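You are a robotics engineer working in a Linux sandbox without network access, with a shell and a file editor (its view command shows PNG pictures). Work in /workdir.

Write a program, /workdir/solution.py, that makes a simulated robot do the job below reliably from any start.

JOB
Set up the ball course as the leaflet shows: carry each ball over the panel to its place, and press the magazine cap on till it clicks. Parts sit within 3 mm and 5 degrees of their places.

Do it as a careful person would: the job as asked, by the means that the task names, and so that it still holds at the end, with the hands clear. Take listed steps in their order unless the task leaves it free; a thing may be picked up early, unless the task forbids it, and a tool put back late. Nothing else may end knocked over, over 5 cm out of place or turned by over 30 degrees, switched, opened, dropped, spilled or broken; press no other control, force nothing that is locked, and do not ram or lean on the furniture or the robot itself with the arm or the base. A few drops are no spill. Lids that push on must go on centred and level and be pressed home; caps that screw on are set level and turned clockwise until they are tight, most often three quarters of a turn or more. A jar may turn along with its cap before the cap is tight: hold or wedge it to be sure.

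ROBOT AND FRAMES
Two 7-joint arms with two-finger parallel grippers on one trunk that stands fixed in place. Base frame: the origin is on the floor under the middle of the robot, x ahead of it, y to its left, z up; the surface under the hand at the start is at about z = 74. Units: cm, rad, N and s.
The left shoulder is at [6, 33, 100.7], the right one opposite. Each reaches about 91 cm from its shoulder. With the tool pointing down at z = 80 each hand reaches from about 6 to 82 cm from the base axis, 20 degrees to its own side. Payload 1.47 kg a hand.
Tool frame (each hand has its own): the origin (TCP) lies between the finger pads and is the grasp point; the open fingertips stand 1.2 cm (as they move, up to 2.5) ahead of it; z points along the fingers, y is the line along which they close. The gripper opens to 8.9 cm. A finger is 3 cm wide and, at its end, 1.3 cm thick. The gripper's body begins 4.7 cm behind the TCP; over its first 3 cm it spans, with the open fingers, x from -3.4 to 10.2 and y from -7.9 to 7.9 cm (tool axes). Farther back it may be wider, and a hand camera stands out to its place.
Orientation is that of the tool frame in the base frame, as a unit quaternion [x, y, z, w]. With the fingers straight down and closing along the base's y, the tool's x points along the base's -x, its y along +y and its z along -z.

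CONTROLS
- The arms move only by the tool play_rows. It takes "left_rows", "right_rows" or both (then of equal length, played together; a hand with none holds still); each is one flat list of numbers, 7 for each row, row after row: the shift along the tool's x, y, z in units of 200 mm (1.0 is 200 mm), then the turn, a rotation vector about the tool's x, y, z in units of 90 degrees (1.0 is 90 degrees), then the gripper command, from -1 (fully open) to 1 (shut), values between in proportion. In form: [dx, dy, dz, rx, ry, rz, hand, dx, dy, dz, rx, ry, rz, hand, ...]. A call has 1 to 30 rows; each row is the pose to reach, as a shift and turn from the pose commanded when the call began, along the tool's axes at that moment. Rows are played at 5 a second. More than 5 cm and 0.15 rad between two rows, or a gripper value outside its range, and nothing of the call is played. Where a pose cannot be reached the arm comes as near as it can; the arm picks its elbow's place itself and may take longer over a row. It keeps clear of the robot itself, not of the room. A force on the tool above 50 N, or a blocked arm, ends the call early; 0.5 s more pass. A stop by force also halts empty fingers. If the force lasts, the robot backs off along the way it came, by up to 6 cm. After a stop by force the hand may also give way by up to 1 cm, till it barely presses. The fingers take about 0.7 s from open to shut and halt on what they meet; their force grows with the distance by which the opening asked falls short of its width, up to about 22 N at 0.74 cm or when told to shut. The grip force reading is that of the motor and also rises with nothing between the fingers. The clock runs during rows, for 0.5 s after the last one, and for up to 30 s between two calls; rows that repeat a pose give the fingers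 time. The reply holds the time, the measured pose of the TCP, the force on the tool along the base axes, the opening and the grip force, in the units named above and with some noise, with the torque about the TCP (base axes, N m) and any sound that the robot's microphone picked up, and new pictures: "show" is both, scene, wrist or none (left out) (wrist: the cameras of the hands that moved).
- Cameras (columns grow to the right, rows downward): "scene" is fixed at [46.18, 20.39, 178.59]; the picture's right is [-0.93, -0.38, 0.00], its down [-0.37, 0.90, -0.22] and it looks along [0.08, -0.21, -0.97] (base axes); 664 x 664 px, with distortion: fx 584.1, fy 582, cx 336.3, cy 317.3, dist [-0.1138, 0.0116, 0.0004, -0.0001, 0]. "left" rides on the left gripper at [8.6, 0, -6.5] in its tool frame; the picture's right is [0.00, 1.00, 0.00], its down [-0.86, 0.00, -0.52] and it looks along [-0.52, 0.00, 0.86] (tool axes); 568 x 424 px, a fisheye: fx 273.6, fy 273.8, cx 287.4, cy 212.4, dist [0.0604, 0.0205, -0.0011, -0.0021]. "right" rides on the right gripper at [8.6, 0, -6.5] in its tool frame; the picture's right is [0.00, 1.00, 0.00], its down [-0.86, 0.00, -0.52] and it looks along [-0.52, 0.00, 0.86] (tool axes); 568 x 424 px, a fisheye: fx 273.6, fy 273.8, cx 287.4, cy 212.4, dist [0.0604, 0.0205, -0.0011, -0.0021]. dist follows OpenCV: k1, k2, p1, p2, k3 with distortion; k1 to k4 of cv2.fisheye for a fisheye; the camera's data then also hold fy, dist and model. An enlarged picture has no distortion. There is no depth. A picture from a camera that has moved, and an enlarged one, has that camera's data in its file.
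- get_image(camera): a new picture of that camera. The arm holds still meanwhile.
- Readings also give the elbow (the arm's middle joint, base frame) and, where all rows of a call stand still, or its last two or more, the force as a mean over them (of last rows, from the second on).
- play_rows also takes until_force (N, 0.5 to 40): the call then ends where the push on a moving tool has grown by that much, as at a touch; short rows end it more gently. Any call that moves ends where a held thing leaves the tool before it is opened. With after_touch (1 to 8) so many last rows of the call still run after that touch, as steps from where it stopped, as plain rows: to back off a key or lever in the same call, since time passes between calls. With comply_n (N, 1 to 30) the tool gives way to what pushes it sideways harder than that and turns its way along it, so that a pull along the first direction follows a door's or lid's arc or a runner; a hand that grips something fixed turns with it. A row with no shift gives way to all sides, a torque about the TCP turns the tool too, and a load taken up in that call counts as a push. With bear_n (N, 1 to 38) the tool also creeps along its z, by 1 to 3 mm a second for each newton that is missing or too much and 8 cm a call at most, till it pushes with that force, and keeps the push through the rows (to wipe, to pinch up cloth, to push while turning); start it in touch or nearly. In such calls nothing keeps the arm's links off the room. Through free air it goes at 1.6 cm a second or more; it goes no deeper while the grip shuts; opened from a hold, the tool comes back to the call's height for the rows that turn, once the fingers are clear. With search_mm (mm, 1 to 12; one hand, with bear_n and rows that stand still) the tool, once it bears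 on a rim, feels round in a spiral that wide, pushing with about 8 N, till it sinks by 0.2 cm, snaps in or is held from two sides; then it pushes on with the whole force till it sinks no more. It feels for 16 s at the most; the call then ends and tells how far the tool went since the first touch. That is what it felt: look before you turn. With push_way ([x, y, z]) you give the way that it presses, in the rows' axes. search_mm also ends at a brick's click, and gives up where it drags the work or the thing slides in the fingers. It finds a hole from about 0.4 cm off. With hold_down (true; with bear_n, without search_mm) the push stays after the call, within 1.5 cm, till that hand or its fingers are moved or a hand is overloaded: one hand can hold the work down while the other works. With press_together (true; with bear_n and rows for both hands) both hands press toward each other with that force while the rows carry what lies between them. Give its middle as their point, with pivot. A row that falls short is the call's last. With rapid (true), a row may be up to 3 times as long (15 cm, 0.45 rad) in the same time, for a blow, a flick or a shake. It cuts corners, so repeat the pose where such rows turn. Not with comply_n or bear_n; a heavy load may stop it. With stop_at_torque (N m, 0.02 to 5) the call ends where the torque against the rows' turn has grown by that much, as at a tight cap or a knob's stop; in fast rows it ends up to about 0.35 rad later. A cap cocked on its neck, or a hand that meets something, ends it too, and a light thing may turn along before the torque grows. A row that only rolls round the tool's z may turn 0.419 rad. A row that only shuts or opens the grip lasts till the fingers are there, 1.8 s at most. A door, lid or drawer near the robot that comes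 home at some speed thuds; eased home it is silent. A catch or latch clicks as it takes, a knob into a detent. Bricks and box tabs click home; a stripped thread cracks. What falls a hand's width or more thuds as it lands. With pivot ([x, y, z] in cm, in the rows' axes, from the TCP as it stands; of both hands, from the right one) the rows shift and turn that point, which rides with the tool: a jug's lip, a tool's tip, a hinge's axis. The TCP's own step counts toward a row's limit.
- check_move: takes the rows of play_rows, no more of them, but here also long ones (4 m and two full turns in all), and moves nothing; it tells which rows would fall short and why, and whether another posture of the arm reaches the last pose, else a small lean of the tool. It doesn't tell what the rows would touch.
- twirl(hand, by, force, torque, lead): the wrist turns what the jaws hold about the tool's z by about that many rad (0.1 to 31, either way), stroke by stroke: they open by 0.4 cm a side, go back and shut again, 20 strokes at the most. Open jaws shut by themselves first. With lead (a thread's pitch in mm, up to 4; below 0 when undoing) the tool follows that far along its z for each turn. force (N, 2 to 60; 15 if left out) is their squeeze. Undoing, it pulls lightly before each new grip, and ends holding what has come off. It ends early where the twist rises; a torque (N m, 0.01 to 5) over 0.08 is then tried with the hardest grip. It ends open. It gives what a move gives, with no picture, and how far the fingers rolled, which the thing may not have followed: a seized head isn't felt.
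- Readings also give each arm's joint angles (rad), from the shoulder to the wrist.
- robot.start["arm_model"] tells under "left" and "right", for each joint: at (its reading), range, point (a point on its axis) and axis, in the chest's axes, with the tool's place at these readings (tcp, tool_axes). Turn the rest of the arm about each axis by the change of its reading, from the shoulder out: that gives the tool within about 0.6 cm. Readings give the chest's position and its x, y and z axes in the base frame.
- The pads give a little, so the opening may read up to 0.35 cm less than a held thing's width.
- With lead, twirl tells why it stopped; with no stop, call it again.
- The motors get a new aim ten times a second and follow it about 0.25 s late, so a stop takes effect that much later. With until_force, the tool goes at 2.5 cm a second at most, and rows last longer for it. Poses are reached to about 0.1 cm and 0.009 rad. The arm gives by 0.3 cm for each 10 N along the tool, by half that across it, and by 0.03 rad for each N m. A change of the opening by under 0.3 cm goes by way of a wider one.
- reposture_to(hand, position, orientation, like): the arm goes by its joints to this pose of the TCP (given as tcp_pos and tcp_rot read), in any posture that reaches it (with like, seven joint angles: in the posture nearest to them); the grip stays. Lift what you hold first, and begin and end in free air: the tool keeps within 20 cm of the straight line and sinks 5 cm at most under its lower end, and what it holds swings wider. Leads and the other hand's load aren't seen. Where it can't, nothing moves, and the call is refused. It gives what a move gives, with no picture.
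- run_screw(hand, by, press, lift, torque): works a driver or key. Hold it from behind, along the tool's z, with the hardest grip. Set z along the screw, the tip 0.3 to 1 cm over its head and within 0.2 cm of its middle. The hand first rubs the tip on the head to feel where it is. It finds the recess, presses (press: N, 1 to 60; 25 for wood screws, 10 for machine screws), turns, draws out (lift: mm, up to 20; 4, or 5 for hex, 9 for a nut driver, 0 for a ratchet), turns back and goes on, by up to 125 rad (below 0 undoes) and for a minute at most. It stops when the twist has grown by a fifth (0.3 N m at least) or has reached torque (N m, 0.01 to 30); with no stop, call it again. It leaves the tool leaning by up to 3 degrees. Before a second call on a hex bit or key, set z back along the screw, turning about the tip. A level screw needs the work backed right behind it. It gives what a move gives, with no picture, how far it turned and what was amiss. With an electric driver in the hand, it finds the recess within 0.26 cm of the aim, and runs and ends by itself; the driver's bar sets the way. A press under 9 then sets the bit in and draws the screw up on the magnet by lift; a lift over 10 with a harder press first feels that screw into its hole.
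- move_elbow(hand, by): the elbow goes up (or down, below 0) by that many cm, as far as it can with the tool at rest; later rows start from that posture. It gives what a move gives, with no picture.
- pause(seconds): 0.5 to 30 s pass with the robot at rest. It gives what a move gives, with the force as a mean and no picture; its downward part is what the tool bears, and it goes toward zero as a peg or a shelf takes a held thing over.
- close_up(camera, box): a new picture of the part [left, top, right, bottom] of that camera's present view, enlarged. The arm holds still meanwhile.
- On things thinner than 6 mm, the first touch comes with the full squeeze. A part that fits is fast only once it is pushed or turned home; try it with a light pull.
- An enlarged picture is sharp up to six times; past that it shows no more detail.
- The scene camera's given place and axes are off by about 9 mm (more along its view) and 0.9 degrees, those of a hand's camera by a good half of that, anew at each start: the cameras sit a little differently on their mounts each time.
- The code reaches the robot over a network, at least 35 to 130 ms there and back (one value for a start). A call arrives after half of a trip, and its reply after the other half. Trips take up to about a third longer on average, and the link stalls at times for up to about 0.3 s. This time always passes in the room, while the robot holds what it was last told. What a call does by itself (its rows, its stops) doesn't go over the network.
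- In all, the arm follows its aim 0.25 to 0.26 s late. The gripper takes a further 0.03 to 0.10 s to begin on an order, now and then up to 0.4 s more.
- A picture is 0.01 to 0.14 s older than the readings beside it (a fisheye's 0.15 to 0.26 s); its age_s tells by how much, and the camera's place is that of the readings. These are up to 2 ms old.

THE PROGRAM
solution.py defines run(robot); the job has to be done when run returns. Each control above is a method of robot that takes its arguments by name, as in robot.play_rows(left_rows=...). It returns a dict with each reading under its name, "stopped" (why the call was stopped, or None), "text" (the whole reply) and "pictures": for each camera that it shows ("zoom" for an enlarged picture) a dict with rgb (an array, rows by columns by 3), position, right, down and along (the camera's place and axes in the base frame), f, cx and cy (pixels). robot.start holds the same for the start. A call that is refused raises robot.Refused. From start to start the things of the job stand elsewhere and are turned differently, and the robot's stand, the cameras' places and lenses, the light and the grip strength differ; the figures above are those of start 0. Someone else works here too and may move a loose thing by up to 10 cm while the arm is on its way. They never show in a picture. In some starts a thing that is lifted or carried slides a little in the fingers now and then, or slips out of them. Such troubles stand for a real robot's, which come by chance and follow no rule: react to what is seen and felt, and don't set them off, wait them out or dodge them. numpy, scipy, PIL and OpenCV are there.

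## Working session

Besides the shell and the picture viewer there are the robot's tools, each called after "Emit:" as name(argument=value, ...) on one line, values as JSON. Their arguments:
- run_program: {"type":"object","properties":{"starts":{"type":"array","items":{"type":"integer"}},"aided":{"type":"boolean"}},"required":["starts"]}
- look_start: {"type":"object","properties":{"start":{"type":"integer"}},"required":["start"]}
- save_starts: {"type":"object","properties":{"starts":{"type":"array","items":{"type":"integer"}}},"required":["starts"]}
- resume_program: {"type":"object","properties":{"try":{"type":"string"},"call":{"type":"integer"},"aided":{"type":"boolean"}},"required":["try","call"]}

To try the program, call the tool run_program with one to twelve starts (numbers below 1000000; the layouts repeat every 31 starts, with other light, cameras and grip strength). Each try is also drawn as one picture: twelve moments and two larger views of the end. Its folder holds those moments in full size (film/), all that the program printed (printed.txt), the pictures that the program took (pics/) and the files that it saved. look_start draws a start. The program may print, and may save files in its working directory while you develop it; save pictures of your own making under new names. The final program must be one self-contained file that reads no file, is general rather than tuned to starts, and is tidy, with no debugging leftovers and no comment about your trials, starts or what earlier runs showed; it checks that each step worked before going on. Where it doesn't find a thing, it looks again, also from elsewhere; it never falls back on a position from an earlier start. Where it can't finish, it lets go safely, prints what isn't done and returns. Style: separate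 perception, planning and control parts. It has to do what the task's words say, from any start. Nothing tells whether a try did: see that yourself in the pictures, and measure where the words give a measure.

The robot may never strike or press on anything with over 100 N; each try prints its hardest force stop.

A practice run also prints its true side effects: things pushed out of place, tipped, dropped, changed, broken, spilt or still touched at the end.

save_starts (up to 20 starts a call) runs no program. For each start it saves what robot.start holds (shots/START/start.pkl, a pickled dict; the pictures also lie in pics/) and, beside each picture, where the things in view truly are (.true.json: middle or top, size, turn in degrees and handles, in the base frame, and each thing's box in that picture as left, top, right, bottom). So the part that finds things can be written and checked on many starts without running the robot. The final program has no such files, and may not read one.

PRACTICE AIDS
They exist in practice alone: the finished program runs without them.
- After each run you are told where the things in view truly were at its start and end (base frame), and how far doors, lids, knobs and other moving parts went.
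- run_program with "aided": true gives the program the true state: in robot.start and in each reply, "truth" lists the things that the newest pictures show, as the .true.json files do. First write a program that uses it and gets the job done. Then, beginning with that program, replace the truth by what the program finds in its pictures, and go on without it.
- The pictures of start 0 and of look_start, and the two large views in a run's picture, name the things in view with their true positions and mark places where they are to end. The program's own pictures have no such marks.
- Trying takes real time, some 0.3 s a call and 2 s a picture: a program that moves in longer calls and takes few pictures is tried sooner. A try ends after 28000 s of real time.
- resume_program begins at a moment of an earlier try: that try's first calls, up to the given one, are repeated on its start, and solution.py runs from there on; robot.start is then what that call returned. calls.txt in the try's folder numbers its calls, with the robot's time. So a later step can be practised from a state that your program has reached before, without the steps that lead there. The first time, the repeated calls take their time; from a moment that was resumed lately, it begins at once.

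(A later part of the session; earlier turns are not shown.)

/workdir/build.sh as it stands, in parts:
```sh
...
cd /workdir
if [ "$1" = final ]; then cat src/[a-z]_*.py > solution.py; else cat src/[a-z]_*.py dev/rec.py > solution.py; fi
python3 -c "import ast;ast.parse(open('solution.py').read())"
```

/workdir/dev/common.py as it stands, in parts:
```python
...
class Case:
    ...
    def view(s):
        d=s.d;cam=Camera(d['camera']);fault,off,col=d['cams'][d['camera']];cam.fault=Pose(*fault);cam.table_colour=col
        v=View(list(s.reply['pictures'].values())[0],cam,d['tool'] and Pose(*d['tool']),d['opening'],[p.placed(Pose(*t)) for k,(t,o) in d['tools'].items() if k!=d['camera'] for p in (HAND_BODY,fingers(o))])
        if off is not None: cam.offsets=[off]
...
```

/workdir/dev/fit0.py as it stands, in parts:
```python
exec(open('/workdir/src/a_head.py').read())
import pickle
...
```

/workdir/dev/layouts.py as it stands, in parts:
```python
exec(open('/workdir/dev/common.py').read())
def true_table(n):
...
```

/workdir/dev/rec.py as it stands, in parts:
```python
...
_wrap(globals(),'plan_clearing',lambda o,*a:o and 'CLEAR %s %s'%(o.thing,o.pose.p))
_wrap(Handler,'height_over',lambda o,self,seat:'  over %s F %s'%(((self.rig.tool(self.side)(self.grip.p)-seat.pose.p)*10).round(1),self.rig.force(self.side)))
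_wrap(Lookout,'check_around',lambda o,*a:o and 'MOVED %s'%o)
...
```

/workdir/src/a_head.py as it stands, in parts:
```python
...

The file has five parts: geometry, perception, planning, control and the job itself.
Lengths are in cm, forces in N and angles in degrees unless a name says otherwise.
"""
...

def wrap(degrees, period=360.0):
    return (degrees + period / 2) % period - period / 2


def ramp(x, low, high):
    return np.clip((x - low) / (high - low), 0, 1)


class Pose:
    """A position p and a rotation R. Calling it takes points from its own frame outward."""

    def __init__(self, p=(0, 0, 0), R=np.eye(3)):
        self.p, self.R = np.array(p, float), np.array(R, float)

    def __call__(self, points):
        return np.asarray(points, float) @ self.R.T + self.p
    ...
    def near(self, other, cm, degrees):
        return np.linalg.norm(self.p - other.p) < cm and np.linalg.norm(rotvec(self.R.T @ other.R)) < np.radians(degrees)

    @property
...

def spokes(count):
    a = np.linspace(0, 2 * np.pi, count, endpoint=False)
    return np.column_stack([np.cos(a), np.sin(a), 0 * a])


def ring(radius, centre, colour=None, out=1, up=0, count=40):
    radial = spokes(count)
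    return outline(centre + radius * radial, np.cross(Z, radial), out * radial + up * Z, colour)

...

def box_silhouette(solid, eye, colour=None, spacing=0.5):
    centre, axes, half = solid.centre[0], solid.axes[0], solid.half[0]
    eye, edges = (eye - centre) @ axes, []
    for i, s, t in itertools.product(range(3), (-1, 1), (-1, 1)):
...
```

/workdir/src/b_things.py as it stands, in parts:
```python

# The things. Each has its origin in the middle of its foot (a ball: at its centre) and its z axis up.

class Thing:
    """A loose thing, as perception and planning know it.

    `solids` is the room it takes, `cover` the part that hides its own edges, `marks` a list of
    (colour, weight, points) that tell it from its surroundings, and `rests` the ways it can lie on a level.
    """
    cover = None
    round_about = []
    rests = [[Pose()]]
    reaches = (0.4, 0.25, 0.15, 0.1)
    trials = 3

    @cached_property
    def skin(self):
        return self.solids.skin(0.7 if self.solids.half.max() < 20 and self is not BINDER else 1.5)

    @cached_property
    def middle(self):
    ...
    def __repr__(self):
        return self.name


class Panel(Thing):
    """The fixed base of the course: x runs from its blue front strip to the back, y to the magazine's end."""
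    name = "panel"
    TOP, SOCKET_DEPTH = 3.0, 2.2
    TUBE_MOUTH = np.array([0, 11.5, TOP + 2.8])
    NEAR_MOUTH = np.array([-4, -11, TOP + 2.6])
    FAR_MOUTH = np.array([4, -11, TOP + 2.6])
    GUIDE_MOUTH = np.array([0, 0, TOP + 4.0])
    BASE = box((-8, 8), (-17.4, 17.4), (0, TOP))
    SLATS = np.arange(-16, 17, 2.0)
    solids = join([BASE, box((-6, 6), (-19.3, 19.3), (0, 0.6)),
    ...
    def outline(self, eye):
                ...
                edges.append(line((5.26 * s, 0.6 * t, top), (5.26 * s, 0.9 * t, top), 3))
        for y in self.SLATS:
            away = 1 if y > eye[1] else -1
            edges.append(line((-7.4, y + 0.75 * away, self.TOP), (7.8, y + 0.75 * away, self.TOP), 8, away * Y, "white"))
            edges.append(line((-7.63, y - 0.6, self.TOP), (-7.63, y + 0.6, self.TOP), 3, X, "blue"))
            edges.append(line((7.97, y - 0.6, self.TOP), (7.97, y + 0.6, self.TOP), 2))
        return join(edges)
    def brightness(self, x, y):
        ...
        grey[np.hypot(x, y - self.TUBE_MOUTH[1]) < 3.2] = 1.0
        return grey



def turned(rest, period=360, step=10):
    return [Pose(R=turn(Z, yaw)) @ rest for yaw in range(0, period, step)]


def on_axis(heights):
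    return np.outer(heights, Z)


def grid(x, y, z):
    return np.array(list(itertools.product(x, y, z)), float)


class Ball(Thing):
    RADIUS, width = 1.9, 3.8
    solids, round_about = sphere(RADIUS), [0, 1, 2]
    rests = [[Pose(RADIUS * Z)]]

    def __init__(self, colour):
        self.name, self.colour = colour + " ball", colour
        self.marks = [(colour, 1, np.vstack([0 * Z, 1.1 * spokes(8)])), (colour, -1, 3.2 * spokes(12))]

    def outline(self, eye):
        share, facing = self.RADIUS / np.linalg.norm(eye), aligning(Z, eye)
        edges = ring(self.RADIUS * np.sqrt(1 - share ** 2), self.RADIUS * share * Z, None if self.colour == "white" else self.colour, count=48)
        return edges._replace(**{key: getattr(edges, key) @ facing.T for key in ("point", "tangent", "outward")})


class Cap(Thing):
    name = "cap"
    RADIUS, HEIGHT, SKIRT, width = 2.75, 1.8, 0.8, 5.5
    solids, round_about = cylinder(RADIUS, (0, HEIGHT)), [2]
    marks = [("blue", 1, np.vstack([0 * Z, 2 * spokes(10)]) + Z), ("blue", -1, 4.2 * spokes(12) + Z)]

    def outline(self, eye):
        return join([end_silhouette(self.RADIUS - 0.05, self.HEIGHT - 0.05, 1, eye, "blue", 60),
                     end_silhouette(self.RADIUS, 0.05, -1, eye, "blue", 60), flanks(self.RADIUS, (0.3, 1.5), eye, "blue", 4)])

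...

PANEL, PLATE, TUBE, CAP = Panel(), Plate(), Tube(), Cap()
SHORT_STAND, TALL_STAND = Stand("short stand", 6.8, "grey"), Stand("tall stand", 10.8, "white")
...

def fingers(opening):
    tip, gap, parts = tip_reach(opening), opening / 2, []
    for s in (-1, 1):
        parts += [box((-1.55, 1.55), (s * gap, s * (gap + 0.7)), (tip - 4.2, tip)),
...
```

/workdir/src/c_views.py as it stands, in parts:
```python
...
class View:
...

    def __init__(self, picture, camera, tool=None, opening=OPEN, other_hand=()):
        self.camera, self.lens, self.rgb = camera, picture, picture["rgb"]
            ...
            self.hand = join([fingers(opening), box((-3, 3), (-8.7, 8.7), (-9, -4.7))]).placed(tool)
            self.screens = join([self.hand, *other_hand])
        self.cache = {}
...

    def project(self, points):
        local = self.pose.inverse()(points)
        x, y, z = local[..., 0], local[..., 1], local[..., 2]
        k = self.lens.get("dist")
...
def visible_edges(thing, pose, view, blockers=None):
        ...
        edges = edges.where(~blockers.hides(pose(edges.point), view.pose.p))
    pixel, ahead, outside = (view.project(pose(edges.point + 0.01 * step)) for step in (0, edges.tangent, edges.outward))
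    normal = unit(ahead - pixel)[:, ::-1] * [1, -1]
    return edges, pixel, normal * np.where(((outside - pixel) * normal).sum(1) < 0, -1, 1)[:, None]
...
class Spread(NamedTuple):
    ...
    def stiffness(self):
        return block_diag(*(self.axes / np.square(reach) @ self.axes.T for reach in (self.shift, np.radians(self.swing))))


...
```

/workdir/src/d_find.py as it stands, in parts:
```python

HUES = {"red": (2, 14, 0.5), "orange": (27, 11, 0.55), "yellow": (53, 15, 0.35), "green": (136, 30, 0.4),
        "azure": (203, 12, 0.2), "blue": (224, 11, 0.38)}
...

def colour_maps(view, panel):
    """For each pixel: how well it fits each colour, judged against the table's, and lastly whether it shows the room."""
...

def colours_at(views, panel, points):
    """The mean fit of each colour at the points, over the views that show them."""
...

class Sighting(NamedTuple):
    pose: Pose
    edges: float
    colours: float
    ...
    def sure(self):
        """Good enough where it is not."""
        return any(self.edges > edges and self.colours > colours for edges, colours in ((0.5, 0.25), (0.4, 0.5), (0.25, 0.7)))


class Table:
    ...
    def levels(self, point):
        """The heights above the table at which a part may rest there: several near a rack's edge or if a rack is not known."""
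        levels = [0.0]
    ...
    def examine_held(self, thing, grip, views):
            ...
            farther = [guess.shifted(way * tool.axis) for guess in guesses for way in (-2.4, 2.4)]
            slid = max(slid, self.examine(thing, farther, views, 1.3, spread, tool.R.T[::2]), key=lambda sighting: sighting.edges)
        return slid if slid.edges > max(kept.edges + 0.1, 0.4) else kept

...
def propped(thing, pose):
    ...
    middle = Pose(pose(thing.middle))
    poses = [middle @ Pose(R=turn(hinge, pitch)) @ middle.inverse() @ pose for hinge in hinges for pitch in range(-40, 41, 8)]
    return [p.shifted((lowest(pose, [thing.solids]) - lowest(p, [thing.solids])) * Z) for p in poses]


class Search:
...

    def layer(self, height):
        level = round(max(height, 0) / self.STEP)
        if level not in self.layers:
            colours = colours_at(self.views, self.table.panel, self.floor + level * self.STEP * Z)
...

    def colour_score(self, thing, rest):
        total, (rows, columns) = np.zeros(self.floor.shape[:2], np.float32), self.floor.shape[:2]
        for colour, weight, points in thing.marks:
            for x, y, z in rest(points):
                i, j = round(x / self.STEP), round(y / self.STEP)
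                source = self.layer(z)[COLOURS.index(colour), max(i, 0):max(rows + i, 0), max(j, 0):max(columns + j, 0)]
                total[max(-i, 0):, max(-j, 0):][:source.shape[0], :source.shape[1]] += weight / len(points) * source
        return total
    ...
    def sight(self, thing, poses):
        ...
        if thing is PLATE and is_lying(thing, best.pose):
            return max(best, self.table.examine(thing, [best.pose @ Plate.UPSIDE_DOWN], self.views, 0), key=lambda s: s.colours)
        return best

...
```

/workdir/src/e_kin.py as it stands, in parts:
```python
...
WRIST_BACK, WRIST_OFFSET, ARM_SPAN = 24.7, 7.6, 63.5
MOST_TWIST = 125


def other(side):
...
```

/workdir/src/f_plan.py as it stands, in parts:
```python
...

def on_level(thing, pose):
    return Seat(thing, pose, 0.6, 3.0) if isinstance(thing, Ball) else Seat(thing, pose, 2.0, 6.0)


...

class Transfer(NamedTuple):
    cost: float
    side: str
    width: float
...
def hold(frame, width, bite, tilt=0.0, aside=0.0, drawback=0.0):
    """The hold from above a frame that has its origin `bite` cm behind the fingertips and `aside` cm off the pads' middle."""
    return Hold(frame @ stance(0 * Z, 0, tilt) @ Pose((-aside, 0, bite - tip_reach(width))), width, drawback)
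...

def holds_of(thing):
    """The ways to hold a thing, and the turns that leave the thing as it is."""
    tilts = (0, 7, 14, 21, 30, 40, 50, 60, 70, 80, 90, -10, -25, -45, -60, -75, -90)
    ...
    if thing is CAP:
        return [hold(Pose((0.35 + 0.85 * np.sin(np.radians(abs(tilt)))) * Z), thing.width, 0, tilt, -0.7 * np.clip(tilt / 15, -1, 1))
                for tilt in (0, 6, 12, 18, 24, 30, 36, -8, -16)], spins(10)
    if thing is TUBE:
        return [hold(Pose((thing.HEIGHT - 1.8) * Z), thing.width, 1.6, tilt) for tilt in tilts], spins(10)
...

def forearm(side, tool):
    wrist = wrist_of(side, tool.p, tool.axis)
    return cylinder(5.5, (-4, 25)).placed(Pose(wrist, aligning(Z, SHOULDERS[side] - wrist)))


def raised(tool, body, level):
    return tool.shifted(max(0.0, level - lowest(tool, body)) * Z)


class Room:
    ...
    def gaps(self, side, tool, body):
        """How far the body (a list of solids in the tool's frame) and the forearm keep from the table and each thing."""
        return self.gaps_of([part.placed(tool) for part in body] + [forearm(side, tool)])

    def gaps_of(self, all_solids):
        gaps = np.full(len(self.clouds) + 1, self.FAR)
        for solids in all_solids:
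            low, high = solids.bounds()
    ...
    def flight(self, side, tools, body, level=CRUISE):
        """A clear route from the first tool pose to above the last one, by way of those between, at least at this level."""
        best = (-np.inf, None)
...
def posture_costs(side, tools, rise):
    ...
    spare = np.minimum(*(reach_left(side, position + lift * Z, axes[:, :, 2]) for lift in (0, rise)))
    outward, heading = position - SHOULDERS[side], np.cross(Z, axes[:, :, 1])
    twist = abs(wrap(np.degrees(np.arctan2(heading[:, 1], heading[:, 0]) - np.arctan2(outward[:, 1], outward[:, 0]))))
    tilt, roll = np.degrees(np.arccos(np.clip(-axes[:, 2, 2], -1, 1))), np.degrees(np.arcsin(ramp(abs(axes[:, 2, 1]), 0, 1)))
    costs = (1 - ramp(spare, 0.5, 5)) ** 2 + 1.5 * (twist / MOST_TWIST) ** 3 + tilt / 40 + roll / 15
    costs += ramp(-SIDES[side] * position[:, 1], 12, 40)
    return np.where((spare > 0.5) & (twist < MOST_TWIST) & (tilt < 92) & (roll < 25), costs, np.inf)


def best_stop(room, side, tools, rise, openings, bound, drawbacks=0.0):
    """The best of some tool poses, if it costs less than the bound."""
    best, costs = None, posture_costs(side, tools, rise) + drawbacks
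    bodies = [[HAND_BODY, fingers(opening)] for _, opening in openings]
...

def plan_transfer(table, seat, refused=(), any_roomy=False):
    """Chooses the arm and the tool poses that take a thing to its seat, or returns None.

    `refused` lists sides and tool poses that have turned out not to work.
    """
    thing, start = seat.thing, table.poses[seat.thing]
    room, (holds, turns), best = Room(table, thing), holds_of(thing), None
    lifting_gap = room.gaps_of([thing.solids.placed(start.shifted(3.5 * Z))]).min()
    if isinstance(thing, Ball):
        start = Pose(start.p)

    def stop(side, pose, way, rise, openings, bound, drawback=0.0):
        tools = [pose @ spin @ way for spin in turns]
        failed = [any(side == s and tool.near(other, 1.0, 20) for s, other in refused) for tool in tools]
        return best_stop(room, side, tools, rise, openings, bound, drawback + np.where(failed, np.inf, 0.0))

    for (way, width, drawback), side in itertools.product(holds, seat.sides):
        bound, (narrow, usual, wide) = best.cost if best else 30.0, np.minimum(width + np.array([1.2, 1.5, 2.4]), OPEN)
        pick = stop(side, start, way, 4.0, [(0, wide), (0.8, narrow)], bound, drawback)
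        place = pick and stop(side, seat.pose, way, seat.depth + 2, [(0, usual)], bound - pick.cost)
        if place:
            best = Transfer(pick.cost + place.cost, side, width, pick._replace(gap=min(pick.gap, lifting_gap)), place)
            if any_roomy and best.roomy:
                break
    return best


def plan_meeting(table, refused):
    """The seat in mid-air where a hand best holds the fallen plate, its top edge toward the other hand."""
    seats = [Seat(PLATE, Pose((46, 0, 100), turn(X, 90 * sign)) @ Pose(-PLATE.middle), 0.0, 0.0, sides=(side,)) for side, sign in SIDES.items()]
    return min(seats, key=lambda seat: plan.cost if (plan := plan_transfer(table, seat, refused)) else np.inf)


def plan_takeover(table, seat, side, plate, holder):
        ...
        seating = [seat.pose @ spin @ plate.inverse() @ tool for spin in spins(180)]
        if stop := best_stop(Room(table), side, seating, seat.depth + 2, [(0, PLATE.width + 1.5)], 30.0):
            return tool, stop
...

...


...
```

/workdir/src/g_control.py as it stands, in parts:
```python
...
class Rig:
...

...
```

View /workdir/v/a.png

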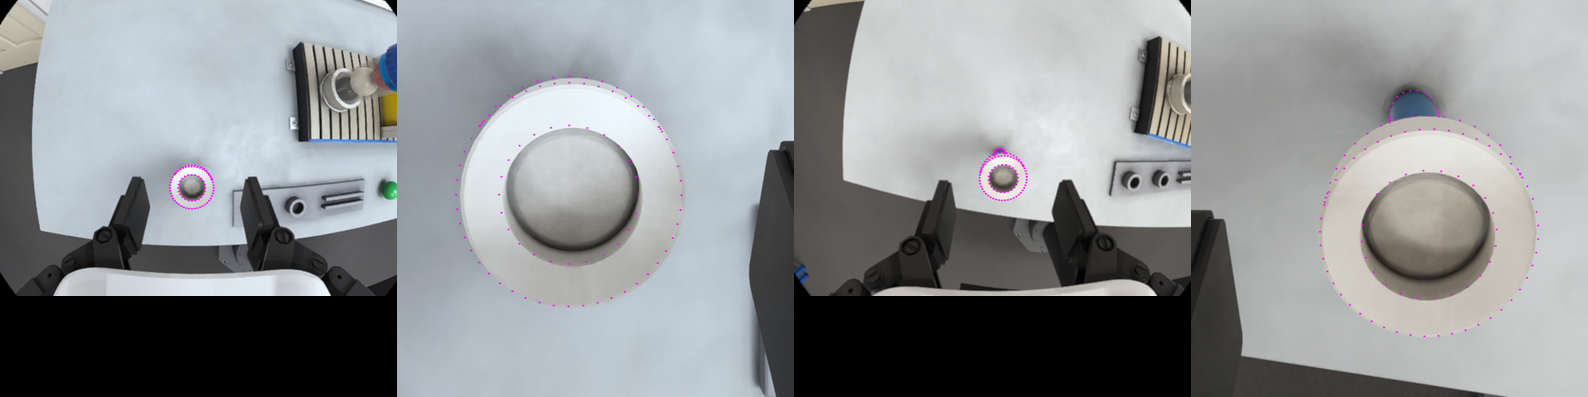

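```bash
cd /workdir; cp -r src src_v2; cd dev; cat > /tmp/e4.py <<'EOF'
from ed import *
A='src/a_head.py'
rep(A,'''The file has five parts: geometry, perception, planning, control and the job itself.
''','''The file has six parts: geometry, models of the things, perception, planning, control and the job itself.
''')
rep(A,'''        return np.linalg.norm(self.p - other.p) < cm and np.linalg.norm(rotvec(self.R.T @ other.R)) < np.radians(degrees)
''','''        swing = np.degrees(np.linalg.norm(rotvec(self.R.T @ other.R)))
        return np.linalg.norm(self.p - other.p) < cm and swing < degrees
''')
rep(A,'''def box_silhouette(solid, eye, colour=None, spacing=0.5):
''','''def box_silhouette(solid, eye, colour=None, spacing=0.5):
    """The edges of a box that border on the background."""
''')
rep(A,'''def ring(radius, centre, colour=None, out=1, up=0, count=40):
''','''def ring(radius, centre, colour=None, out=1, up=0, count=40):
    """A level circle; one leaves the coloured side by going outward (`out`) and upward (`up`)."""
''')
rep(A,'''def spokes(count):
    a =''','''def spokes(count):
    """Level unit vectors, evenly spread."""
    a =''')
rep(A,'''def wrap(degrees, period=360.0):
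    return (degrees + period / 2) % period - period / 2
''','''def wrap(value, period=360.0):
    return (value + period / 2) % period - period / 2
''')
rep(A,'''    return np.clip((x - low) / (high - low), 0, 1)
''','''    return np.clip((x - low) / (high - low), 0, 1)


def grid(x, y, z):
    return np.array(list(itertools.product(x, y, z)), float)


def on_axis(heights):
    return np.outer(heights, Z)
''')

# ---- things
between(B,'# The things. Each','class Thing:','''# ======================================================================================
# Models of the things and of the gripper
# ======================================================================================

''')
between(B,'class Thing:','    cover = None','''class Thing:
    """A thing as perception and planning know it, with its origin in the middle of its foot and its z axis up.

    `solids` is the room it takes and `cover` the part of that which hides its own edges. `outline(eye)` gives
    those edges. `marks` lists (colour, weight, points) that tell it from its surroundings, and `rests` the ways
    it can lie on a level, of which a search tries the best `trials`. A fit leaves it unturned about the axes
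    `round_about`, and seeks its edges within each of `reaches` in turn.
    """
''')
rep(B,'''    trials = 3

    @cached_property
    def skin(self):
        return self.solids.skin(0.7 if self.solids.half.max() < 20 and self is not BINDER else 1.5)
''','''    trials = 3
    skin_spacing = 0.7

    @cached_property
    def skin(self):
        return self.solids.skin(self.skin_spacing)
''')
rep(B,'''        return self.name


class Panel''','''        return self.name


class Furnishing(Thing):
    """A large thing that is only to be kept clear of."""
    reaches = (1.0, 0.6, 0.3, 0.15)


def turned(rest, period=360, step=10):
    return [Pose(R=turn(Z, yaw)) @ rest for yaw in range(0, period, step)]


class Panel''')
rep(B,'''        for y in self.SLATS:
            away = 1 if y > eye[1] else -1
            edges.append(line((-7.4, y + 0.75 * away, self.TOP), (7.8, y + 0.75 * away, self.TOP), 8, away * Y, "white"))
''','''        for y in self.SLATS:
            away = 1 if y > eye[1] else -1
            border = y + 0.75 * away
            edges.append(line((-7.4, border, self.TOP), (7.8, border, self.TOP), 8, away * Y, "white"))
''')
between(B,'''        return grey

''','PANEL, PLATE, TUBE, CAP =','''        return grey


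class Ball(Thing):
    """Unlike the other things, a ball has its origin at its centre."""
    RADIUS, width = 1.9, 3.8
    solids, round_about = sphere(RADIUS), [0, 1, 2]
    rests = [[Pose(RADIUS * Z)]]

    def __init__(self, colour):
        self.name, self.colour = colour + " ball", colour
        self.marks = [(colour, 1, np.vstack([0 * Z, 1.1 * spokes(8)])), (colour, -1, 3.2 * spokes(12))]

    def outline(self, eye):
        share, facing = self.RADIUS / np.linalg.norm(eye), aligning(Z, eye).T
        colour = None if self.colour == "white" else self.colour
        edges = ring(self.RADIUS * np.sqrt(1 - share ** 2), self.RADIUS * share * Z, colour, count=48)
        return Outline(edges.point @ facing, edges.tangent @ facing, edges.outward @ facing, edges.change)


class Cap(Thing):
    name = "cap"
    RADIUS, HEIGHT, SKIRT, width = 2.75, 1.8, 0.8, 5.5
    solids, round_about = cylinder(RADIUS, (0, HEIGHT)), [2]
    marks = [("blue", 1, np.vstack([0 * Z, 2 * spokes(10)]) + Z), ("blue", -1, 4.2 * spokes(12) + Z)]

    def outline(self, eye):
        return join([end_silhouette(self.RADIUS - 0.05, self.HEIGHT - 0.05, 1, eye, "blue", 60),
                     end_silhouette(self.RADIUS, 0.05, -1, eye, "blue", 60),
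                     flanks(self.RADIUS, (0.3, 1.5), eye, "blue", 4)])


class Tube(Thing):
    name = "tube"
    RADIUS, HEIGHT, BAND, width = 2.34, 12.2, (10.2, 11.0), 4.68
    solids, round_about = cylinder(RADIUS, (0, HEIGHT)), [2]
    marks = [("azure", 1.0, RADIUS * spokes(16) + 10.6 * Z),
             ("azure", -0.5, on_axis([3, 5])),
             ("beige", 0.7, on_axis(np.arange(2, 9))),
             ("beige", -0.5, np.vstack([5.5 * spokes(8) + 3 * Z, 5.5 * spokes(8) + 7 * Z]))]
    rests, trials = [[Pose()], turned(Pose((-HEIGHT / 2, 0, RADIUS), turn(Y, 90)))], 12

    def outline(self, eye):
        return join([ring(self.RADIUS + 0.02, self.BAND[0] * Z, "blue", 0, -1),
                     ring(self.RADIUS + 0.02, self.BAND[1] * Z, "blue", 0, 1),
                     flanks(self.RADIUS, (0.5, 9.8), eye, "tinted"),
                     end_silhouette(self.RADIUS, 0, -1, eye),
                     end_silhouette(self.RADIUS, self.HEIGHT + 0.04, 1, eye)])


class Stand(Thing):
    STEM, CUP, HOLLOW, CUP_HEIGHT, width = 0.79, 2.1, 1.3, 1.2, 4.2
    round_about, trials = [2], 12

    def __init__(self, name, height, cup_colour):
        self.name, self.height, self.neck, self.cup_colour = name, height, height - self.CUP_HEIGHT, cup_colour
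        self.handle = (height - self.CUP_HEIGHT / 2) * Z
        self.solids = self.cover = join([cylinder(self.STEM, (0, self.neck)), cylinder(self.CUP, (self.neck, height))])
        # A hand that comes from above cannot use the room under the cup.
        self.skin = cylinder(self.CUP + 0.2, (0, height)).skin(self.skin_spacing)
        self.marks = [("azure", 1.5, on_axis(np.arange(0.5, self.neck - 0.9))),
                      ("azure", -1, np.vstack([2.2 * spokes(8) + 2 * Z, on_axis([-1.5, height + 1])])),
                      (cup_colour, 0.4, 1.5 * spokes(8) + self.handle)]
        lean = 90 - np.degrees(np.arctan2(self.CUP - self.STEM, self.neck))
        self.rests = [[Pose()], turned(Pose((-height / 2, 0, self.STEM * np.sin(np.radians(lean))), turn(Y, lean)))]

    def outline(self, eye):
        colour = "white" if self.cup_colour == "white" else None
        return join([ring(self.CUP, self.height * Z, count=48),
                     ring(self.HOLLOW, self.height * Z, count=24),
                     end_silhouette(self.CUP, self.neck, -1, eye),
                     flanks(self.CUP, (self.neck + 0.2, self.height - 0.2), eye, colour, 3),
                     flanks(self.STEM, (0.3, self.neck - 0.2), eye, "blue", int(3 * self.neck)),
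                     end_silhouette(self.STEM, 0.03, -1, eye, "blue", 20)])


class Plate(Thing):
    name = "hurdle plate"
    HEIGHT, width = 8.5, 0.6
    UPSIDE_DOWN = Pose(HEIGHT * Z, turn(Y, 180))
    solids = box((-6, 6), (-0.3, 0.3), (0, HEIGHT))
    marks = [("yellow", 1, grid(range(-5, 6, 2), [0], [2, 4, 5.5, 8.2])),
             ("yellow", -1, np.vstack([grid([-8, 8], [0], [4, 8]), grid([-4, 0, 4], [-5, 5], [8])])),
             ("black", 0.5, grid(range(-5, 6), [0], [7.3])),
             ("black", -0.5, grid(range(-5, 6), [0], [1.2]))]
    rests = [turned(Pose(), 180, 6), turned(Pose((0, HEIGHT / 2, 0.3), turn(X, 90)), 360, 6)]

    def outline(self, eye):
        tops = [line((-6, 0.3 * s, self.HEIGHT), (6, 0.3 * s, self.HEIGHT), 24, s * Y - Z, "white")
                for s in (-1, 1) if s * eye[1] > 1]
        return join([box_silhouette(self.solids, eye, "yellow"), *tops])


class PartsRack(Furnishing):
    name = "parts rack"
    BASE = box((-13, 13), (-3, 3), (0, 0.8))
    SOCKETS, SLOT = (-10.0, -3.5), Pose((7, 0, 0.8))
    solids = join([BASE, box((3, 11), (-1.1, 1.1), (0, 2.2)), *(cylinder(1.45, (0, 2.6), (x, 0)) for x in SOCKETS)])
    cover = solids
    marks = [("grey", 1, grid(range(-12, 13, 3), [-2.2, 2.2], [0.5])),
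             ("grey", -1, np.vstack([grid(range(-12, 13, 4), [-4.5, 4.5], [0.5]),
                                     grid([-14.5, 14.5], [-2, 0, 2], [0.5])]))]
    rests = [turned(Pose(), 360, 4)]

    def outline(self, eye):
        return join([box_silhouette(self.BASE, eye, "black", 1.0),
                     *(ring(r, (x, 0, 2.6), count=20) for x in self.SOCKETS for r in (0.95, 1.4))])


class BallRack(Furnishing):
    name = "ball rack"
    BASE = box((-6.8, 6.8), (-10.2, 10.2), (0, 0.5))
    solids = join([BASE, *(cylinder(1.75, (0, 1.1), at) for at in grid((-3.4, 3.4), (-6.8, 0, 6.8), [0]))])
    marks = [("blue", 1, grid([-6, -2, 2, 6], [-9.4, -5, 0, 5, 9.4], [0.5])),
             ("blue", -1, np.vstack([grid([-8, 8], [-9, -3, 3, 9], [0.5]), grid([-5, 0, 5], [-11.5, 11.5], [0.5])]))]
    rests = [turned(Pose(), 180, 4)]

    def outline(self, eye):
        return box_silhouette(self.BASE, eye, "blue", 1.0)


class Binder(Furnishing):
    name = "binder"
    solids, skin_spacing = box((-14.25, 14.25), (-3.9, 3.9), (0, 31.8)), 1.5
    marks = [("blue", 1, grid([-13.5, -7, 0, 7, 13.5], [-3.3, 3.3], [0.5, 4, 10])),
             ("blue", -0.7, grid([-12, -4, 4, 12], [-5, 5], [0])),
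             ("blue", -0.3, grid([-15.5, 15.5], [-2, 2], [0, 4]))]
    rests = [turned(Pose(), 180, 6)]

    def outline(self, eye):
        return box_silhouette(self.solids, eye, "blue", 1.5)


class Leaflet(Furnishing):
    """A card folded like a tent; its origin is the middle of the printed side's lower edge, x pointing to the back."""
    name = "leaflet"
    LEAN, LENGTH = 27.0, 29.7
    FACE = Pose(R=turn(Y, LEAN))
    SHEET = box((0, 0.1), (-21, 21), (0, LENGTH)).placed(FACE)
    solids = join([box((0, 1), (-21, 21), (0, LENGTH)).placed(FACE), box((8, 19.3), (-21, 21), (0, 20))])
    skin_spacing = 1.5
    marks = [("white", 1, FACE(grid([0], range(-20, 21, 4), [1, 4, 8]))),
             ("white", -1, np.vstack([grid([-1.5], range(-20, 21, 5), [0]),
                                      FACE(grid([0], [-22.5, 22.5], [1, 4, 8]))]))]
    rests = [turned(Pose(), 360, 4)]

    def outline(self, eye):
        return box_silhouette(self.SHEET, eye, "white", 1.5)


''')
rep(B,'''def fingers(opening):
''','''def fingers(opening):
    """The pads, the fingers and their links."""
''')

# ---- views
rep(C,'''    pixel, ahead, outside = (view.project(pose(edges.point + 0.01 * step)) for step in (0, edges.tangent, edges.outward))
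''','''    pixel, ahead, outside = (view.project(pose(edges.point + 0.01 * way)) for way in (0, edges.tangent, edges.outward))
''')
rep(C,'''        return block_diag(*(self.axes / np.square(reach) @ self.axes.T for reach in (self.shift, np.radians(self.swing))))
''','''        reaches = self.shift, np.radians(self.swing)
        return block_diag(*(self.axes / np.square(reach) @ self.axes.T for reach in reaches))
''')
rep(C,'''    def project(self, points):
''','''    def project(self, points):
        """The pixels at which points of the base frame show."""
''')

# ---- find
between(D,'def colour_maps','def colours_at','''def colour_fits(image, table_colour):
    """For each of the colours, a map of how well each pixel fits it when judged against the table."""
    hue, saturation, value = cv2.split(cv2.cvtColor(image / np.float32(table_colour), cv2.COLOR_RGB2HSV))
    bright = min(1.2, 240 / table_colour.max())
    lit, neutral = ramp(value, 0.2, 0.35), 1 - ramp(saturation, 0.15, 0.3)
    hues = [(1 - ramp(abs(wrap(hue - middle)), 0.6 * width, 1.2 * width)) * ramp(saturation, 0.6 * least, 1.2 * least)
            for middle, width, least in HUES.values()]
    black = 1 - ramp(value, 0.3, 0.45)
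    white = ramp(value, 0.22 + 0.7 * bright, bright + 0.03)
    grey = ramp(value, 0.3, 0.45) * (1 - ramp(value, 0.8, 0.95))
    beige = (1 - ramp(abs(hue - 42), 15, 30)) * ramp(saturation, 0.04, 0.1)
    beige *= ramp(value, 0.4, 0.55) * (1 - ramp(value, 1.0, 1.1))
    return [*(fits * lit for fits in hues), black, white * neutral, grey * neutral, beige * neutral]


def colour_maps(view, panel):
    """For each pixel of the view: how well it fits each colour, and lastly whether it shows the room."""
    if "colours" not in view.cache:
        points = panel(grid(np.arange(-20, 21, 1.5), np.arange(-45, 41, 1.5), [0]))
        points = points[PANEL.solids.placed(panel).distance(points) > 2]
        points = points[view.sees(points)]
        if len(points) > 250 or view.camera.table_colour is None:
            view.camera.table_colour = np.median(view.sample(view.smooth, view.project(points)[None])[0], axis=0)
        room = view.room_mask()
        maps = [*colour_fits(view.smooth, view.camera.table_colour), room]
        view.cache["colours"] = (255 * np.stack(maps, -1) * room[..., None]).astype(np.uint8)
    return view.cache["colours"]


''')
rep(D,'''HUES = {"red"''','''# The hue, its width and the least saturation of each strong colour.
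HUES = {"red"''')
rep(D,'''class Sighting(NamedTuple):
''','''class Sighting(NamedTuple):
    """A fitted pose, with the share of the thing's edges that show there and how well its colours agree."""
''')
rep(D,'''        return any(self.edges > edges and self.colours > colours for edges, colours in ((0.5, 0.25), (0.4, 0.5), (0.25, 0.7)))
''','''        enough = (0.5, 0.25), (0.4, 0.5), (0.25, 0.7)
        return any(self.edges > edges and self.colours > colours for edges, colours in enough)
''')
rep(D,'''"""The heights above the table at which a part may rest there: several near a rack's edge or if a rack is not known."""''','''"""The heights at which a part may rest there: several near a rack's edge, or if a rack is not known."""''')
rep(D,'''            slid = max(slid, self.examine(thing, farther, views, 1.3, spread, tool.R.T[::2]), key=lambda sighting: sighting.edges)
''','''            slid_far = self.examine(thing, farther, views, 1.3, spread, tool.R.T[::2])
            slid = slid_far if slid_far.edges > slid.edges else slid
''')
rep(D,'''    poses = [middle @ Pose(R=turn(hinge, pitch)) @ middle.inverse() @ pose for hinge in hinges for pitch in range(-40, 41, 8)]
''','''    poses = [middle @ Pose(R=turn(hinge, pitch)) @ middle.inverse() @ pose
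             for hinge in hinges for pitch in range(-40, 41, 8)]
''')
rep(D,'''            return max(best, self.table.examine(thing, [best.pose @ Plate.UPSIDE_DOWN], self.views, 0), key=lambda s: s.colours)
''','''            flipped = self.table.examine(thing, [best.pose @ Plate.UPSIDE_DOWN], self.views, 0)
            return flipped if flipped.colours > best.colours else best
''')
rep(D,'''    def layer(self, height):
''','''    def layer(self, height):
        """The colours that the views show at that height over the patch."""
''')
rep(D,'''    def colour_score(self, thing, rest):
''','''    def colour_score(self, thing, rest):
        """For each place in the patch, how well the thing's marks agree with the colours if it rests there."""
''')
rep(D,'''                source = self.layer(z)[COLOURS.index(colour), max(i, 0):max(rows + i, 0), max(j, 0):max(columns + j, 0)]
''','''                source = self.layer(z)[COLOURS.index(colour), max(i, 0):max(rows + i, 0), max(j, 0):max(columns + j, 0)]
''')

# ---- plan
rep(F,'''    """The hold from above a frame that has its origin `bite` cm behind the fingertips and `aside` cm off the pads' middle."""''','''    """The hold from above a frame whose origin lies `bite` behind the fingertips and `aside` off the pads' middle."""''')
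rep(F,'''        return [hold(Pose((0.35 + 0.85 * np.sin(np.radians(abs(tilt)))) * Z), thing.width, 0, tilt, -0.7 * np.clip(tilt / 15, -1, 1))
                for tilt in (0, 6, 12, 18, 24, 30, 36, -8, -16)], spins(10)
''','''        return [by_cap_side(tilt) for tilt in (0, 6, 12, 18, 24, 30, 36, -8, -16)], spins(10)
''')
rep(F,'''def holds_of(thing):
''','''def by_cap_side(tilt):
    """The fingertips stay above the cap's lower edge however the hand is tilted."""
    height = 0.35 + 0.85 * np.sin(np.radians(abs(tilt)))
    return hold(Pose(height * Z), CAP.width, 0, tilt, -0.7 * np.clip(tilt / 15, -1, 1))


def holds_of(thing):
''')
rep(F,'''"""How far the body (a list of solids in the tool's frame) and the forearm keep from the table and each thing."""''','''"""How far the body (a list of solids in the tool frame) and the forearm keep from each thing and the table."""''')
rep(F,'''"""A clear route from the first tool pose to above the last one, by way of those between, at least at this level."""''','''"""A clear route over the given tool poses, on which the body stays at this level or higher."""''')
rep(F,'''    outward, heading = position - SHOULDERS[side], np.cross(Z, axes[:, :, 1])
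    twist = abs(wrap(np.degrees(np.arctan2(heading[:, 1], heading[:, 0]) - np.arctan2(outward[:, 1], outward[:, 0]))))
    tilt, roll = np.degrees(np.arccos(np.clip(-axes[:, 2, 2], -1, 1))), np.degrees(np.arcsin(ramp(abs(axes[:, 2, 1]), 0, 1)))
    costs = (1 - ramp(spare, 0.5, 5)) ** 2 + 1.5 * (twist / MOST_TWIST) ** 3 + tilt / 40 + roll / 15
    costs += ramp(-SIDES[side] * position[:, 1], 12, 40)
''','''    outward, heading = position - SHOULDERS[side], np.cross(Z, axes[:, :, 1])
    twist = abs(wrap(np.degrees(np.arctan2(heading[:, 1], heading[:, 0]) - np.arctan2(outward[:, 1], outward[:, 0]))))
    tilt = np.degrees(np.arccos(np.clip(-axes[:, 2, 2], -1, 1)))
    roll = np.degrees(np.arcsin(np.clip(abs(axes[:, 2, 1]), 0, 1)))
    crossing = ramp(-SIDES[side] * position[:, 1], 12, 40)
    costs = (1 - ramp(spare, 0.5, 5)) ** 2 + 1.5 * (twist / MOST_TWIST) ** 3 + tilt / 40 + roll / 15 + crossing
''')
rep(F,'''    """The best of some tool poses, if it costs less than the bound."""
''','''    """The best of some tool poses, if it costs less than the bound. `openings` lists (cost, opening) to choose from."""
''')
between(F,'def plan_transfer','def plan_meeting','''def plan_transfer(table, seat, refused=(), any_roomy=False):
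    """Chooses the arm and the tool poses that take a thing to its seat, or returns None.

    `refused` lists sides and tool poses that have turned out not to work. With `any_roomy` the search ends
    at the first plan that leaves the fingers room.
    """
    thing, start = seat.thing, table.poses[seat.thing]
    room, (holds, turns), best = Room(table, thing), holds_of(thing), None
    lifting_gap = room.gaps_of([thing.solids.placed(start.shifted(3.5 * Z))]).min()
    if isinstance(thing, Ball):
        start = Pose(start.p)

    def stop(side, pose, way, rise, openings, bound, drawback=0.0):
        tools = [pose @ spin @ way for spin in turns]
        failed = [any(side == hand and tool.near(tried, 1.0, 20) for hand, tried in refused) for tool in tools]
        return best_stop(room, side, tools, rise, openings, bound, drawback + np.where(failed, np.inf, 0.0))

    for (way, width, drawback), side in itertools.product(holds, seat.sides):
        bound = best.cost if best else MOST_COST
        narrow, usual, wide = np.minimum(width + np.array([1.2, 1.5, 2.4]), OPEN)
        pick = stop(side, start, way, 4.0, [(0, wide), (0.8, narrow)], bound, drawback)
        place = pick and stop(side, seat.pose, way, seat.depth + 2, [(0, usual)], bound - pick.cost)
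        if place:
            best = Transfer(pick.cost + place.cost, side, width, pick._replace(gap=min(pick.gap, lifting_gap)), place)
            if any_roomy and best.roomy:
                break
    return best


''')
rep(F,"def best_stop(room, side, tools, rise, openings, bound, drawbacks=0.0):","def best_stop(room, side, tools, rise, openings, bound=MOST_COST, drawbacks=0.0):")
rep(K,"MOST_TWIST = 125\n","MOST_TWIST = 125\nMOST_COST = 30.0\n")
rep(F,"[(0, PLATE.width + 1.5)], 30.0):","[(0, PLATE.width + 1.5)]):")
rep(F,"[(0, OPEN)], 30.0, np.array(drawbacks))","[(0, OPEN)], drawbacks=np.array(drawbacks))")
rep(F,"[(0, 0.0)], 30.0)","[(0, 0.0)])")
rep(F,'''    seats = [Seat(PLATE, Pose((46, 0, 100), turn(X, 90 * sign)) @ Pose(-PLATE.middle), 0.0, 0.0, sides=(side,)) for side, sign in SIDES.items()]
''','''    seats = [Seat(PLATE, Pose((46, 0, 100), turn(X, 90 * sign)) @ Pose(-PLATE.middle), 0.0, 0.0, sides=(side,))
             for side, sign in SIDES.items()]
''')
rep(F,'''"""Seats on the bare table that a hand can take the thing to: upright, or if it lies, also lying another way round."""''','''"""Seats on the bare table that a hand can take the thing to: upright or, if it lies, lying another way round."""''')
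rep(F,'''"""A seat on the bare table for a thing that would be hard to get at when its turn comes, or that is in another's way."""''','''"""A seat on the bare table for a thing that would be hard to get at in its turn or is in another's way, or None."""''')
rep(F,'''"""The tool pose that stands to the thing at `after` as the given one did at `before`, turned no more than need be."""''','''"""The tool pose, turned no more than need be, that stands to the thing at `after` as `tool` did at `before`."""''')
between(F,'def plan_place',None,'''def plan_place(table, seat, side, grip, planned):
    """The stop that seats a thing as it now sits in the fingers, or None. The planned one is kept if it still does."""
    room, kept = Room(table, seat.thing), squared_up(seat.thing, planned.tool, grip, seat.pose)
    in_reach = reach_left(side, kept.p + seat.depth * Z, kept.axis) > -0.3
    if in_reach and room.gaps(side, kept, [HAND_BODY, fingers(planned.opening)]).min() > 0:
        return planned._replace(tool=kept)
    way = Pose(-grip.p @ DOWNWARD, DOWNWARD) if isinstance(seat.thing, Ball) else grip.inverse()
    tools = [seat.pose @ spin @ way for spin in holds_of(seat.thing)[1]]
    return best_stop(room, side, tools, seat.depth + 1, [(0, planned.opening)])


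def lead_in(seat, goal):
    """The tool poses that lead a thing from just over its holder into it; the tool seats it at `goal`.

    The plate goes in with one corner first, and leans that on its guide while the other corner follows.
    """
    if seat.thing is not PLATE:
        return [goal.shifted((seat.depth + z) * Z) for z in (0.4, -0.5)]
    corner, lean = -6 * X, turn(Y, -4)
    path = [Pose(corner + (x, 0, seat.depth + z), lean) @ Pose(-corner)
            for x, z in ((0.17, 0.4), (0.17, -0.5), (-0.16, -0.5), (-0.12, -1.3))]
    return [seat.pose @ pose @ seat.pose.inverse() @ goal for pose in (*path, Pose((seat.depth - 1.3) * Z))]
''')
rep(F,'''class Transfer(NamedTuple):
''','''class Transfer(NamedTuple):
    """Which hand is to carry a thing, the thing's width between its fingers, and where it takes and leaves it."""
''')
rep(F,'''def forearm(side, tool):
''','''def forearm(side, tool):
    """Roughly the room that the forearm takes."""
''')
rep(F,'''def raised(tool, body, level):
''','''def raised(tool, body, level):
    """The tool pose, lifted till no part of the body is below the level."""
''')
rep(F,'''def on_level(thing, pose):
''','''def on_level(thing, pose):
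    """A seat on the table or on a rack."""
''')
rep(F,'''    def gaps_of(self, all_solids):
''','''    def gaps_of(self, all_solids):
        """Like gaps, for a list of solids in the base frame."""
''')

# ---- rig
rep(G,'''    def force(self, side):
        return np.array(self.readings[side + "_ft_force"])

''','')
rep('dev/rec.py',"self.rig.force(self.side)","np.array(self.rig.readings[self.side+'_ft_force'])")
rep(G,'''    """The robot's arms and cameras, with their latest readings."""
''','''    """The robot's arms and cameras, with their latest readings. A pace is the cm and degrees of one row."""
''')
between(G,'    def view(self','    def start_views','''    def hand(self, side):
        return join([HAND_BODY, fingers(self.opening(side))]).placed(self.tool(side))

    def view(self, camera, picture):
        if camera in SIDES:
            return View(picture, self.cameras[camera], self.tool(camera), self.opening(camera), self.hand(other(camera)))
        return View(picture, self.cameras[camera])

''')
rep(G,'''        wide = View({**self.robot.start["pictures"][side], "position": eye.p, **dict(zip(("right", "down", "along"), eye.R.T))}, Camera(side))
''','''        place = dict(zip(("position", "right", "down", "along"), (eye.p, *eye.R.T)))
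        wide = View({**self.robot.start["pictures"][side], **place}, Camera(side))
''')
rep(G,'''        with suppress(self.robot.Refused):
            self.readings.update(self.robot.reposture_to(hand=side, position=pose.p.tolist(), like=[0, 0, 0, 1.7, 0, 0.1, 0],
                                                         orientation=Rotation.from_matrix(pose.R).as_quat().tolist()))
''','''        orientation = Rotation.from_matrix(pose.R).as_quat().tolist()
        with suppress(self.robot.Refused):
            self.readings.update(self.robot.reposture_to(hand=side, position=pose.p.tolist(), orientation=orientation,
                                                         like=[0, 0, 0, 1.7, 0, 0.1, 0]))
''')
between(G,'    def play(self',None,'''    def play(self, steps, **options):
        """Plays one call's rows, and counts the clicks that are heard."""
        try:
            reply = self.robot.play_rows(**self.rows(steps), **options)
        except self.robot.Refused as refusal:
            raise Setback(f"a move was refused ({refusal})") from refusal
        self.readings.update(reply)
        self.clicks += any(word in str(reply.get("heard")) for word in ("click", "snap"))
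        return reply

    def path(self, side, poses, step, swing):
        return sweep([self.stance(side)] + [stance_of(side, pose) for pose in poses], step, swing)

    def move(self, routes, pace="steady", rest=2, **options):
        """Takes each given hand through its list of poses and lets it come to rest. Returns the last reply."""
        paths = {side: self.path(side, poses, *self.PACES[pace]) for side, poses in routes.items()}
        paths = {side: poses + poses[-1:] * rest for side, poses in paths.items()}
        if pace == "quick":
            options["rapid"] = True
        for _ in range(self.MOST_CALLS):
            steps = {side: [self.tool(side).inverse() @ pose for pose in poses] for side, poses in paths.items()}
            overturned = [i for poses in steps.values() for i, p in enumerate(poses) if not p.near(Pose(), np.inf, 160)]
            count = max(1, min([self.MOST_ROWS, *overturned]))
            reply = self.play({side: poses[:count] for side, poses in steps.items()}, **options)
            paths = {side: self.path(side, [poses[count]], *self.PACES[pace]) + poses[count + 1:]
                     for side, poses in paths.items() if poses[count:]}
            if reply["stopped"] or not paths:
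                break
        return reply

    def shift(self, shifts, pace, rest=2, **options):
        """Moves each given hand straight by a vector of the base frame, without turning it. Returns the last reply."""
        count = max(1, int(np.ceil(max(map(np.linalg.norm, shifts.values())) / self.PACES[pace][0])))
        shares = np.r_[np.arange(count + 1) / count, np.ones(rest)]
        if pace == "quick":
            options["rapid"] = True
        for done in range(0, len(shares) - 1, self.MOST_ROWS):
            ahead = shares[done + 1:][:self.MOST_ROWS] - shares[done]
            reply = self.play({side: [Pose(share * shift @ self.tool(side).R) for share in ahead]
                               for side, shift in shifts.items()}, **options)
            if reply["stopped"]:
                break
        return reply

    def set_fingers(self, side, opening):
        self.asked_opening[side] = opening
        self.play({side: [Pose()] * 2})
''')
rep(G,'''"creep": (0.15, 1.0)}
''','''"creep": (0.15, 1.0)}
    MOST_ROWS, MOST_CALLS = 30, 8
''')
rep(C,"opening=OPEN, other_hand=()):","opening=OPEN, other_hand=None):")
rep(C,"self.screens = join([self.hand, *other_hand])","self.screens = join([self.hand, other_hand])")
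rep('dev/common.py',"[p.placed(Pose(*t)) for k,(t,o) in d['tools'].items() if k!=d['camera'] for p in (HAND_BODY,fingers(o))])","join([p.placed(Pose(*t)) for k,(t,o) in d['tools'].items() if k!=d['camera'] for p in (HAND_BODY,fingers(o))]))")

# ---- job
rep(H,'''    """Takes the cameras where they are needed and keeps the map of the table up to date."""
''','''    """Takes the cameras where they are needed and keeps the map of the table up to date.

    A station of the left hand is the offset from the panel that it looks at, its yaw, its tilt and its distance.
    """
''')
rep(H,'''            hints += [step.target(table) for step in STEPS if step.thing is thing and step.carrier in table.poses and not step.fall]
''','''            hints += [step.target(table) for step in STEPS
                      if step.thing is thing and step.carrier in table.poses and not step.fall]
''')
rep(H,'''"""Makes sure from above that the thing and its loose neighbours are where they were. Returns those that are not."""''','''"""Looks from above whether the thing and its loose neighbours have been moved. Returns those that have."""''')
between(H,'    def pinpoint','    def watch(self','''    def pinpoint(self, side, thing):
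        """Measures a loose thing from close by, in a plain view if an enlarged one fails. Returns whether it is there."""
        before = self.table.poses[thing]
        sighting = self.table.examine(thing, [before], [self.rig.close_up(side, before(thing.skin))], 0.66, STANDING)
        if not sighting.plausible:
            sighting = self.table.examine(thing, [before], [self.rig.look(side)], 0.66, STANDING)
        if sighting.plausible:
            self.table.poses[thing] = sighting.pose
        return sighting.plausible

''')
between(H,'    def approach(self','    def take(self','''    def approach(self, seat):
        """Brings the open fingers right over the thing, following it if it is moved meanwhile. Returns the plan."""
        table, thing = self.table, seat.thing
        misses = 0
        for _ in range(6):
            plan, planned_at = self.set_out(seat), table.poses[thing]
            if self.lookout.check_around(self.side, thing):
                continue
            pick = plan.pick
            tool = following(thing, pick.tool, planned_at, table.poses[thing])
            top = thing.solids.placed(table.poses[thing]).bounds()[1][2]
            over = leaned(self.side, raised(tool, [fingers(pick.opening)], top + 1.5))
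            if self.go([over], "slow", pick, until_force=6):
                self.refused.append((self.side, pick.tool))
                raise Setback(f"the hand met something on its way to the {thing}")
            if self.lookout.pinpoint(self.side, thing):
                tool = following(thing, pick.tool, planned_at, table.poses[thing])
                return plan._replace(pick=pick._replace(tool=tool))
            misses += 1
            if misses == 2:
                break
        raise Setback(f"the {thing} is no longer where it was")

''')
rep(H,'''        path = corner_first(seat.depth) if self.thing is PLATE else [Pose((seat.depth + z) * Z) for z in (0.4, -0.5)]
        first, *lead = (goal.shifted(pose.p) if self.thing is not PLATE else seat.pose @ pose @ seat.pose.inverse() @ goal for pose in path)
''','''        first, *lead = lead_in(seat, goal)
''')
rep(H,'''    """Picks things up, carries them and puts them in their seats."""
''','''    """Picks things up, carries them and puts them in their seats.

    While the hand on `side` holds a `thing`, `grip` is that thing's pose in the tool frame, `width` its width
    between the fingers and `origin` the seat and the stop where it can be put back.
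    """
''')
between(H,'class Job:','    @property\n    def table','''class Job:
    """Works through the leaflet's steps."""
    MOST_TRIES = 6
    MOST_CLEARINGS = 5

    def __init__(self, robot):
        self.rig = Rig(robot)
        self.lookout = Lookout(self.rig)
        self.handler = None
        self.clearings = 0
        self.cap_pressed = False

''')
between(H,'    def to_do(self','    def make_room','''    def is_done(self, step):
        return self.table is not None and step.is_done(self.table) and (step.thing is not CAP or self.cap_pressed)

    def to_do(self):
        return [step for step in STEPS if not self.is_done(step)]

''')
rep(H,"        if step in self.to_do() and step.is_done(self.table, 2.0, 20):","        if not self.is_done(step) and step.is_done(self.table, 2.0, 20):")
rep(H,"        if step in self.to_do():\n            raise","        if not self.is_done(step):\n            raise")
EOF
python3 -c "import sys;sys.path.insert(0,'.');exec(open('/tmp/e4.py').read())"; cd ..; for f in src/*.py; do awk -v f=$f 'length>120 {print f":"NR": "$0}' $f; done; ./build.sh final; python3 -c "import solution"; sed -n '/^class Job/,$p' src/h_job.py | tail -50
```

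```text
src/g_control.py:36:             return View(picture, self.cameras[camera], self.tool(camera), self.opening(camera), self.hand(other(camera)))
src/h_job.py:136:         """Measures a loose thing from close by, in a plain view if an enlarged one fails. Returns whether it is there."""
    def close_magazine(self, step):
        """Puts the cap on, and presses it once more if it has not clicked or does not sit right."""
        if not step.is_done(self.table, 2.0, 20):
            clicks = self.rig.clicks
            self.bring(step)
            self.cap_pressed = self.rig.clicks > clicks
        if not self.is_done(step) and step.is_done(self.table, 2.0, 20):
            self.handler.press_cap()
            self.cap_pressed = True
            del self.table.poses[CAP]
            self.lookout.confirm(self.handler.side, CAP, step.target(self.table))

    def take_step(self, step):
        (self.close_magazine if step.thing is CAP else self.bring)(step)
        if not self.is_done(step):
            raise Setback(f"the {step.thing} does not show at its place")

    def work(self):
        """Takes the open steps in their order, and looks everything over after a setback and at the end."""
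        tries = Counter()
        while steps := self.to_do():
            step = steps[0]
            tries[step.thing] += 1
            if tries[step.thing] > self.MOST_TRIES:
                raise Setback(f"the {step.thing} could not be put in its place")
            try:
                self.take_step(step)
                if self.to_do():
                    continue
            except Setback as trouble:
                print(f"Setback: {trouble}.")
                with suppress(Setback):
                    self.handler.clear_out()
            with suppress(Setback):
                self.lookout.take_stock()

    def run(self):
        """Returns the things that are not at their places in the end."""
        try:
            self.lookout.survey()
            self.handler = Handler(self.rig, self.lookout)
            self.work()
        except Setback as trouble:
            print(f"Giving up: {trouble}.")
        return [step.thing for step in self.to_do()]


def run(robot):
    left = Job(robot).run()
    print("Not in place: " + ", ".join(map(str, left)) if left else "The ball course is set up.")
```

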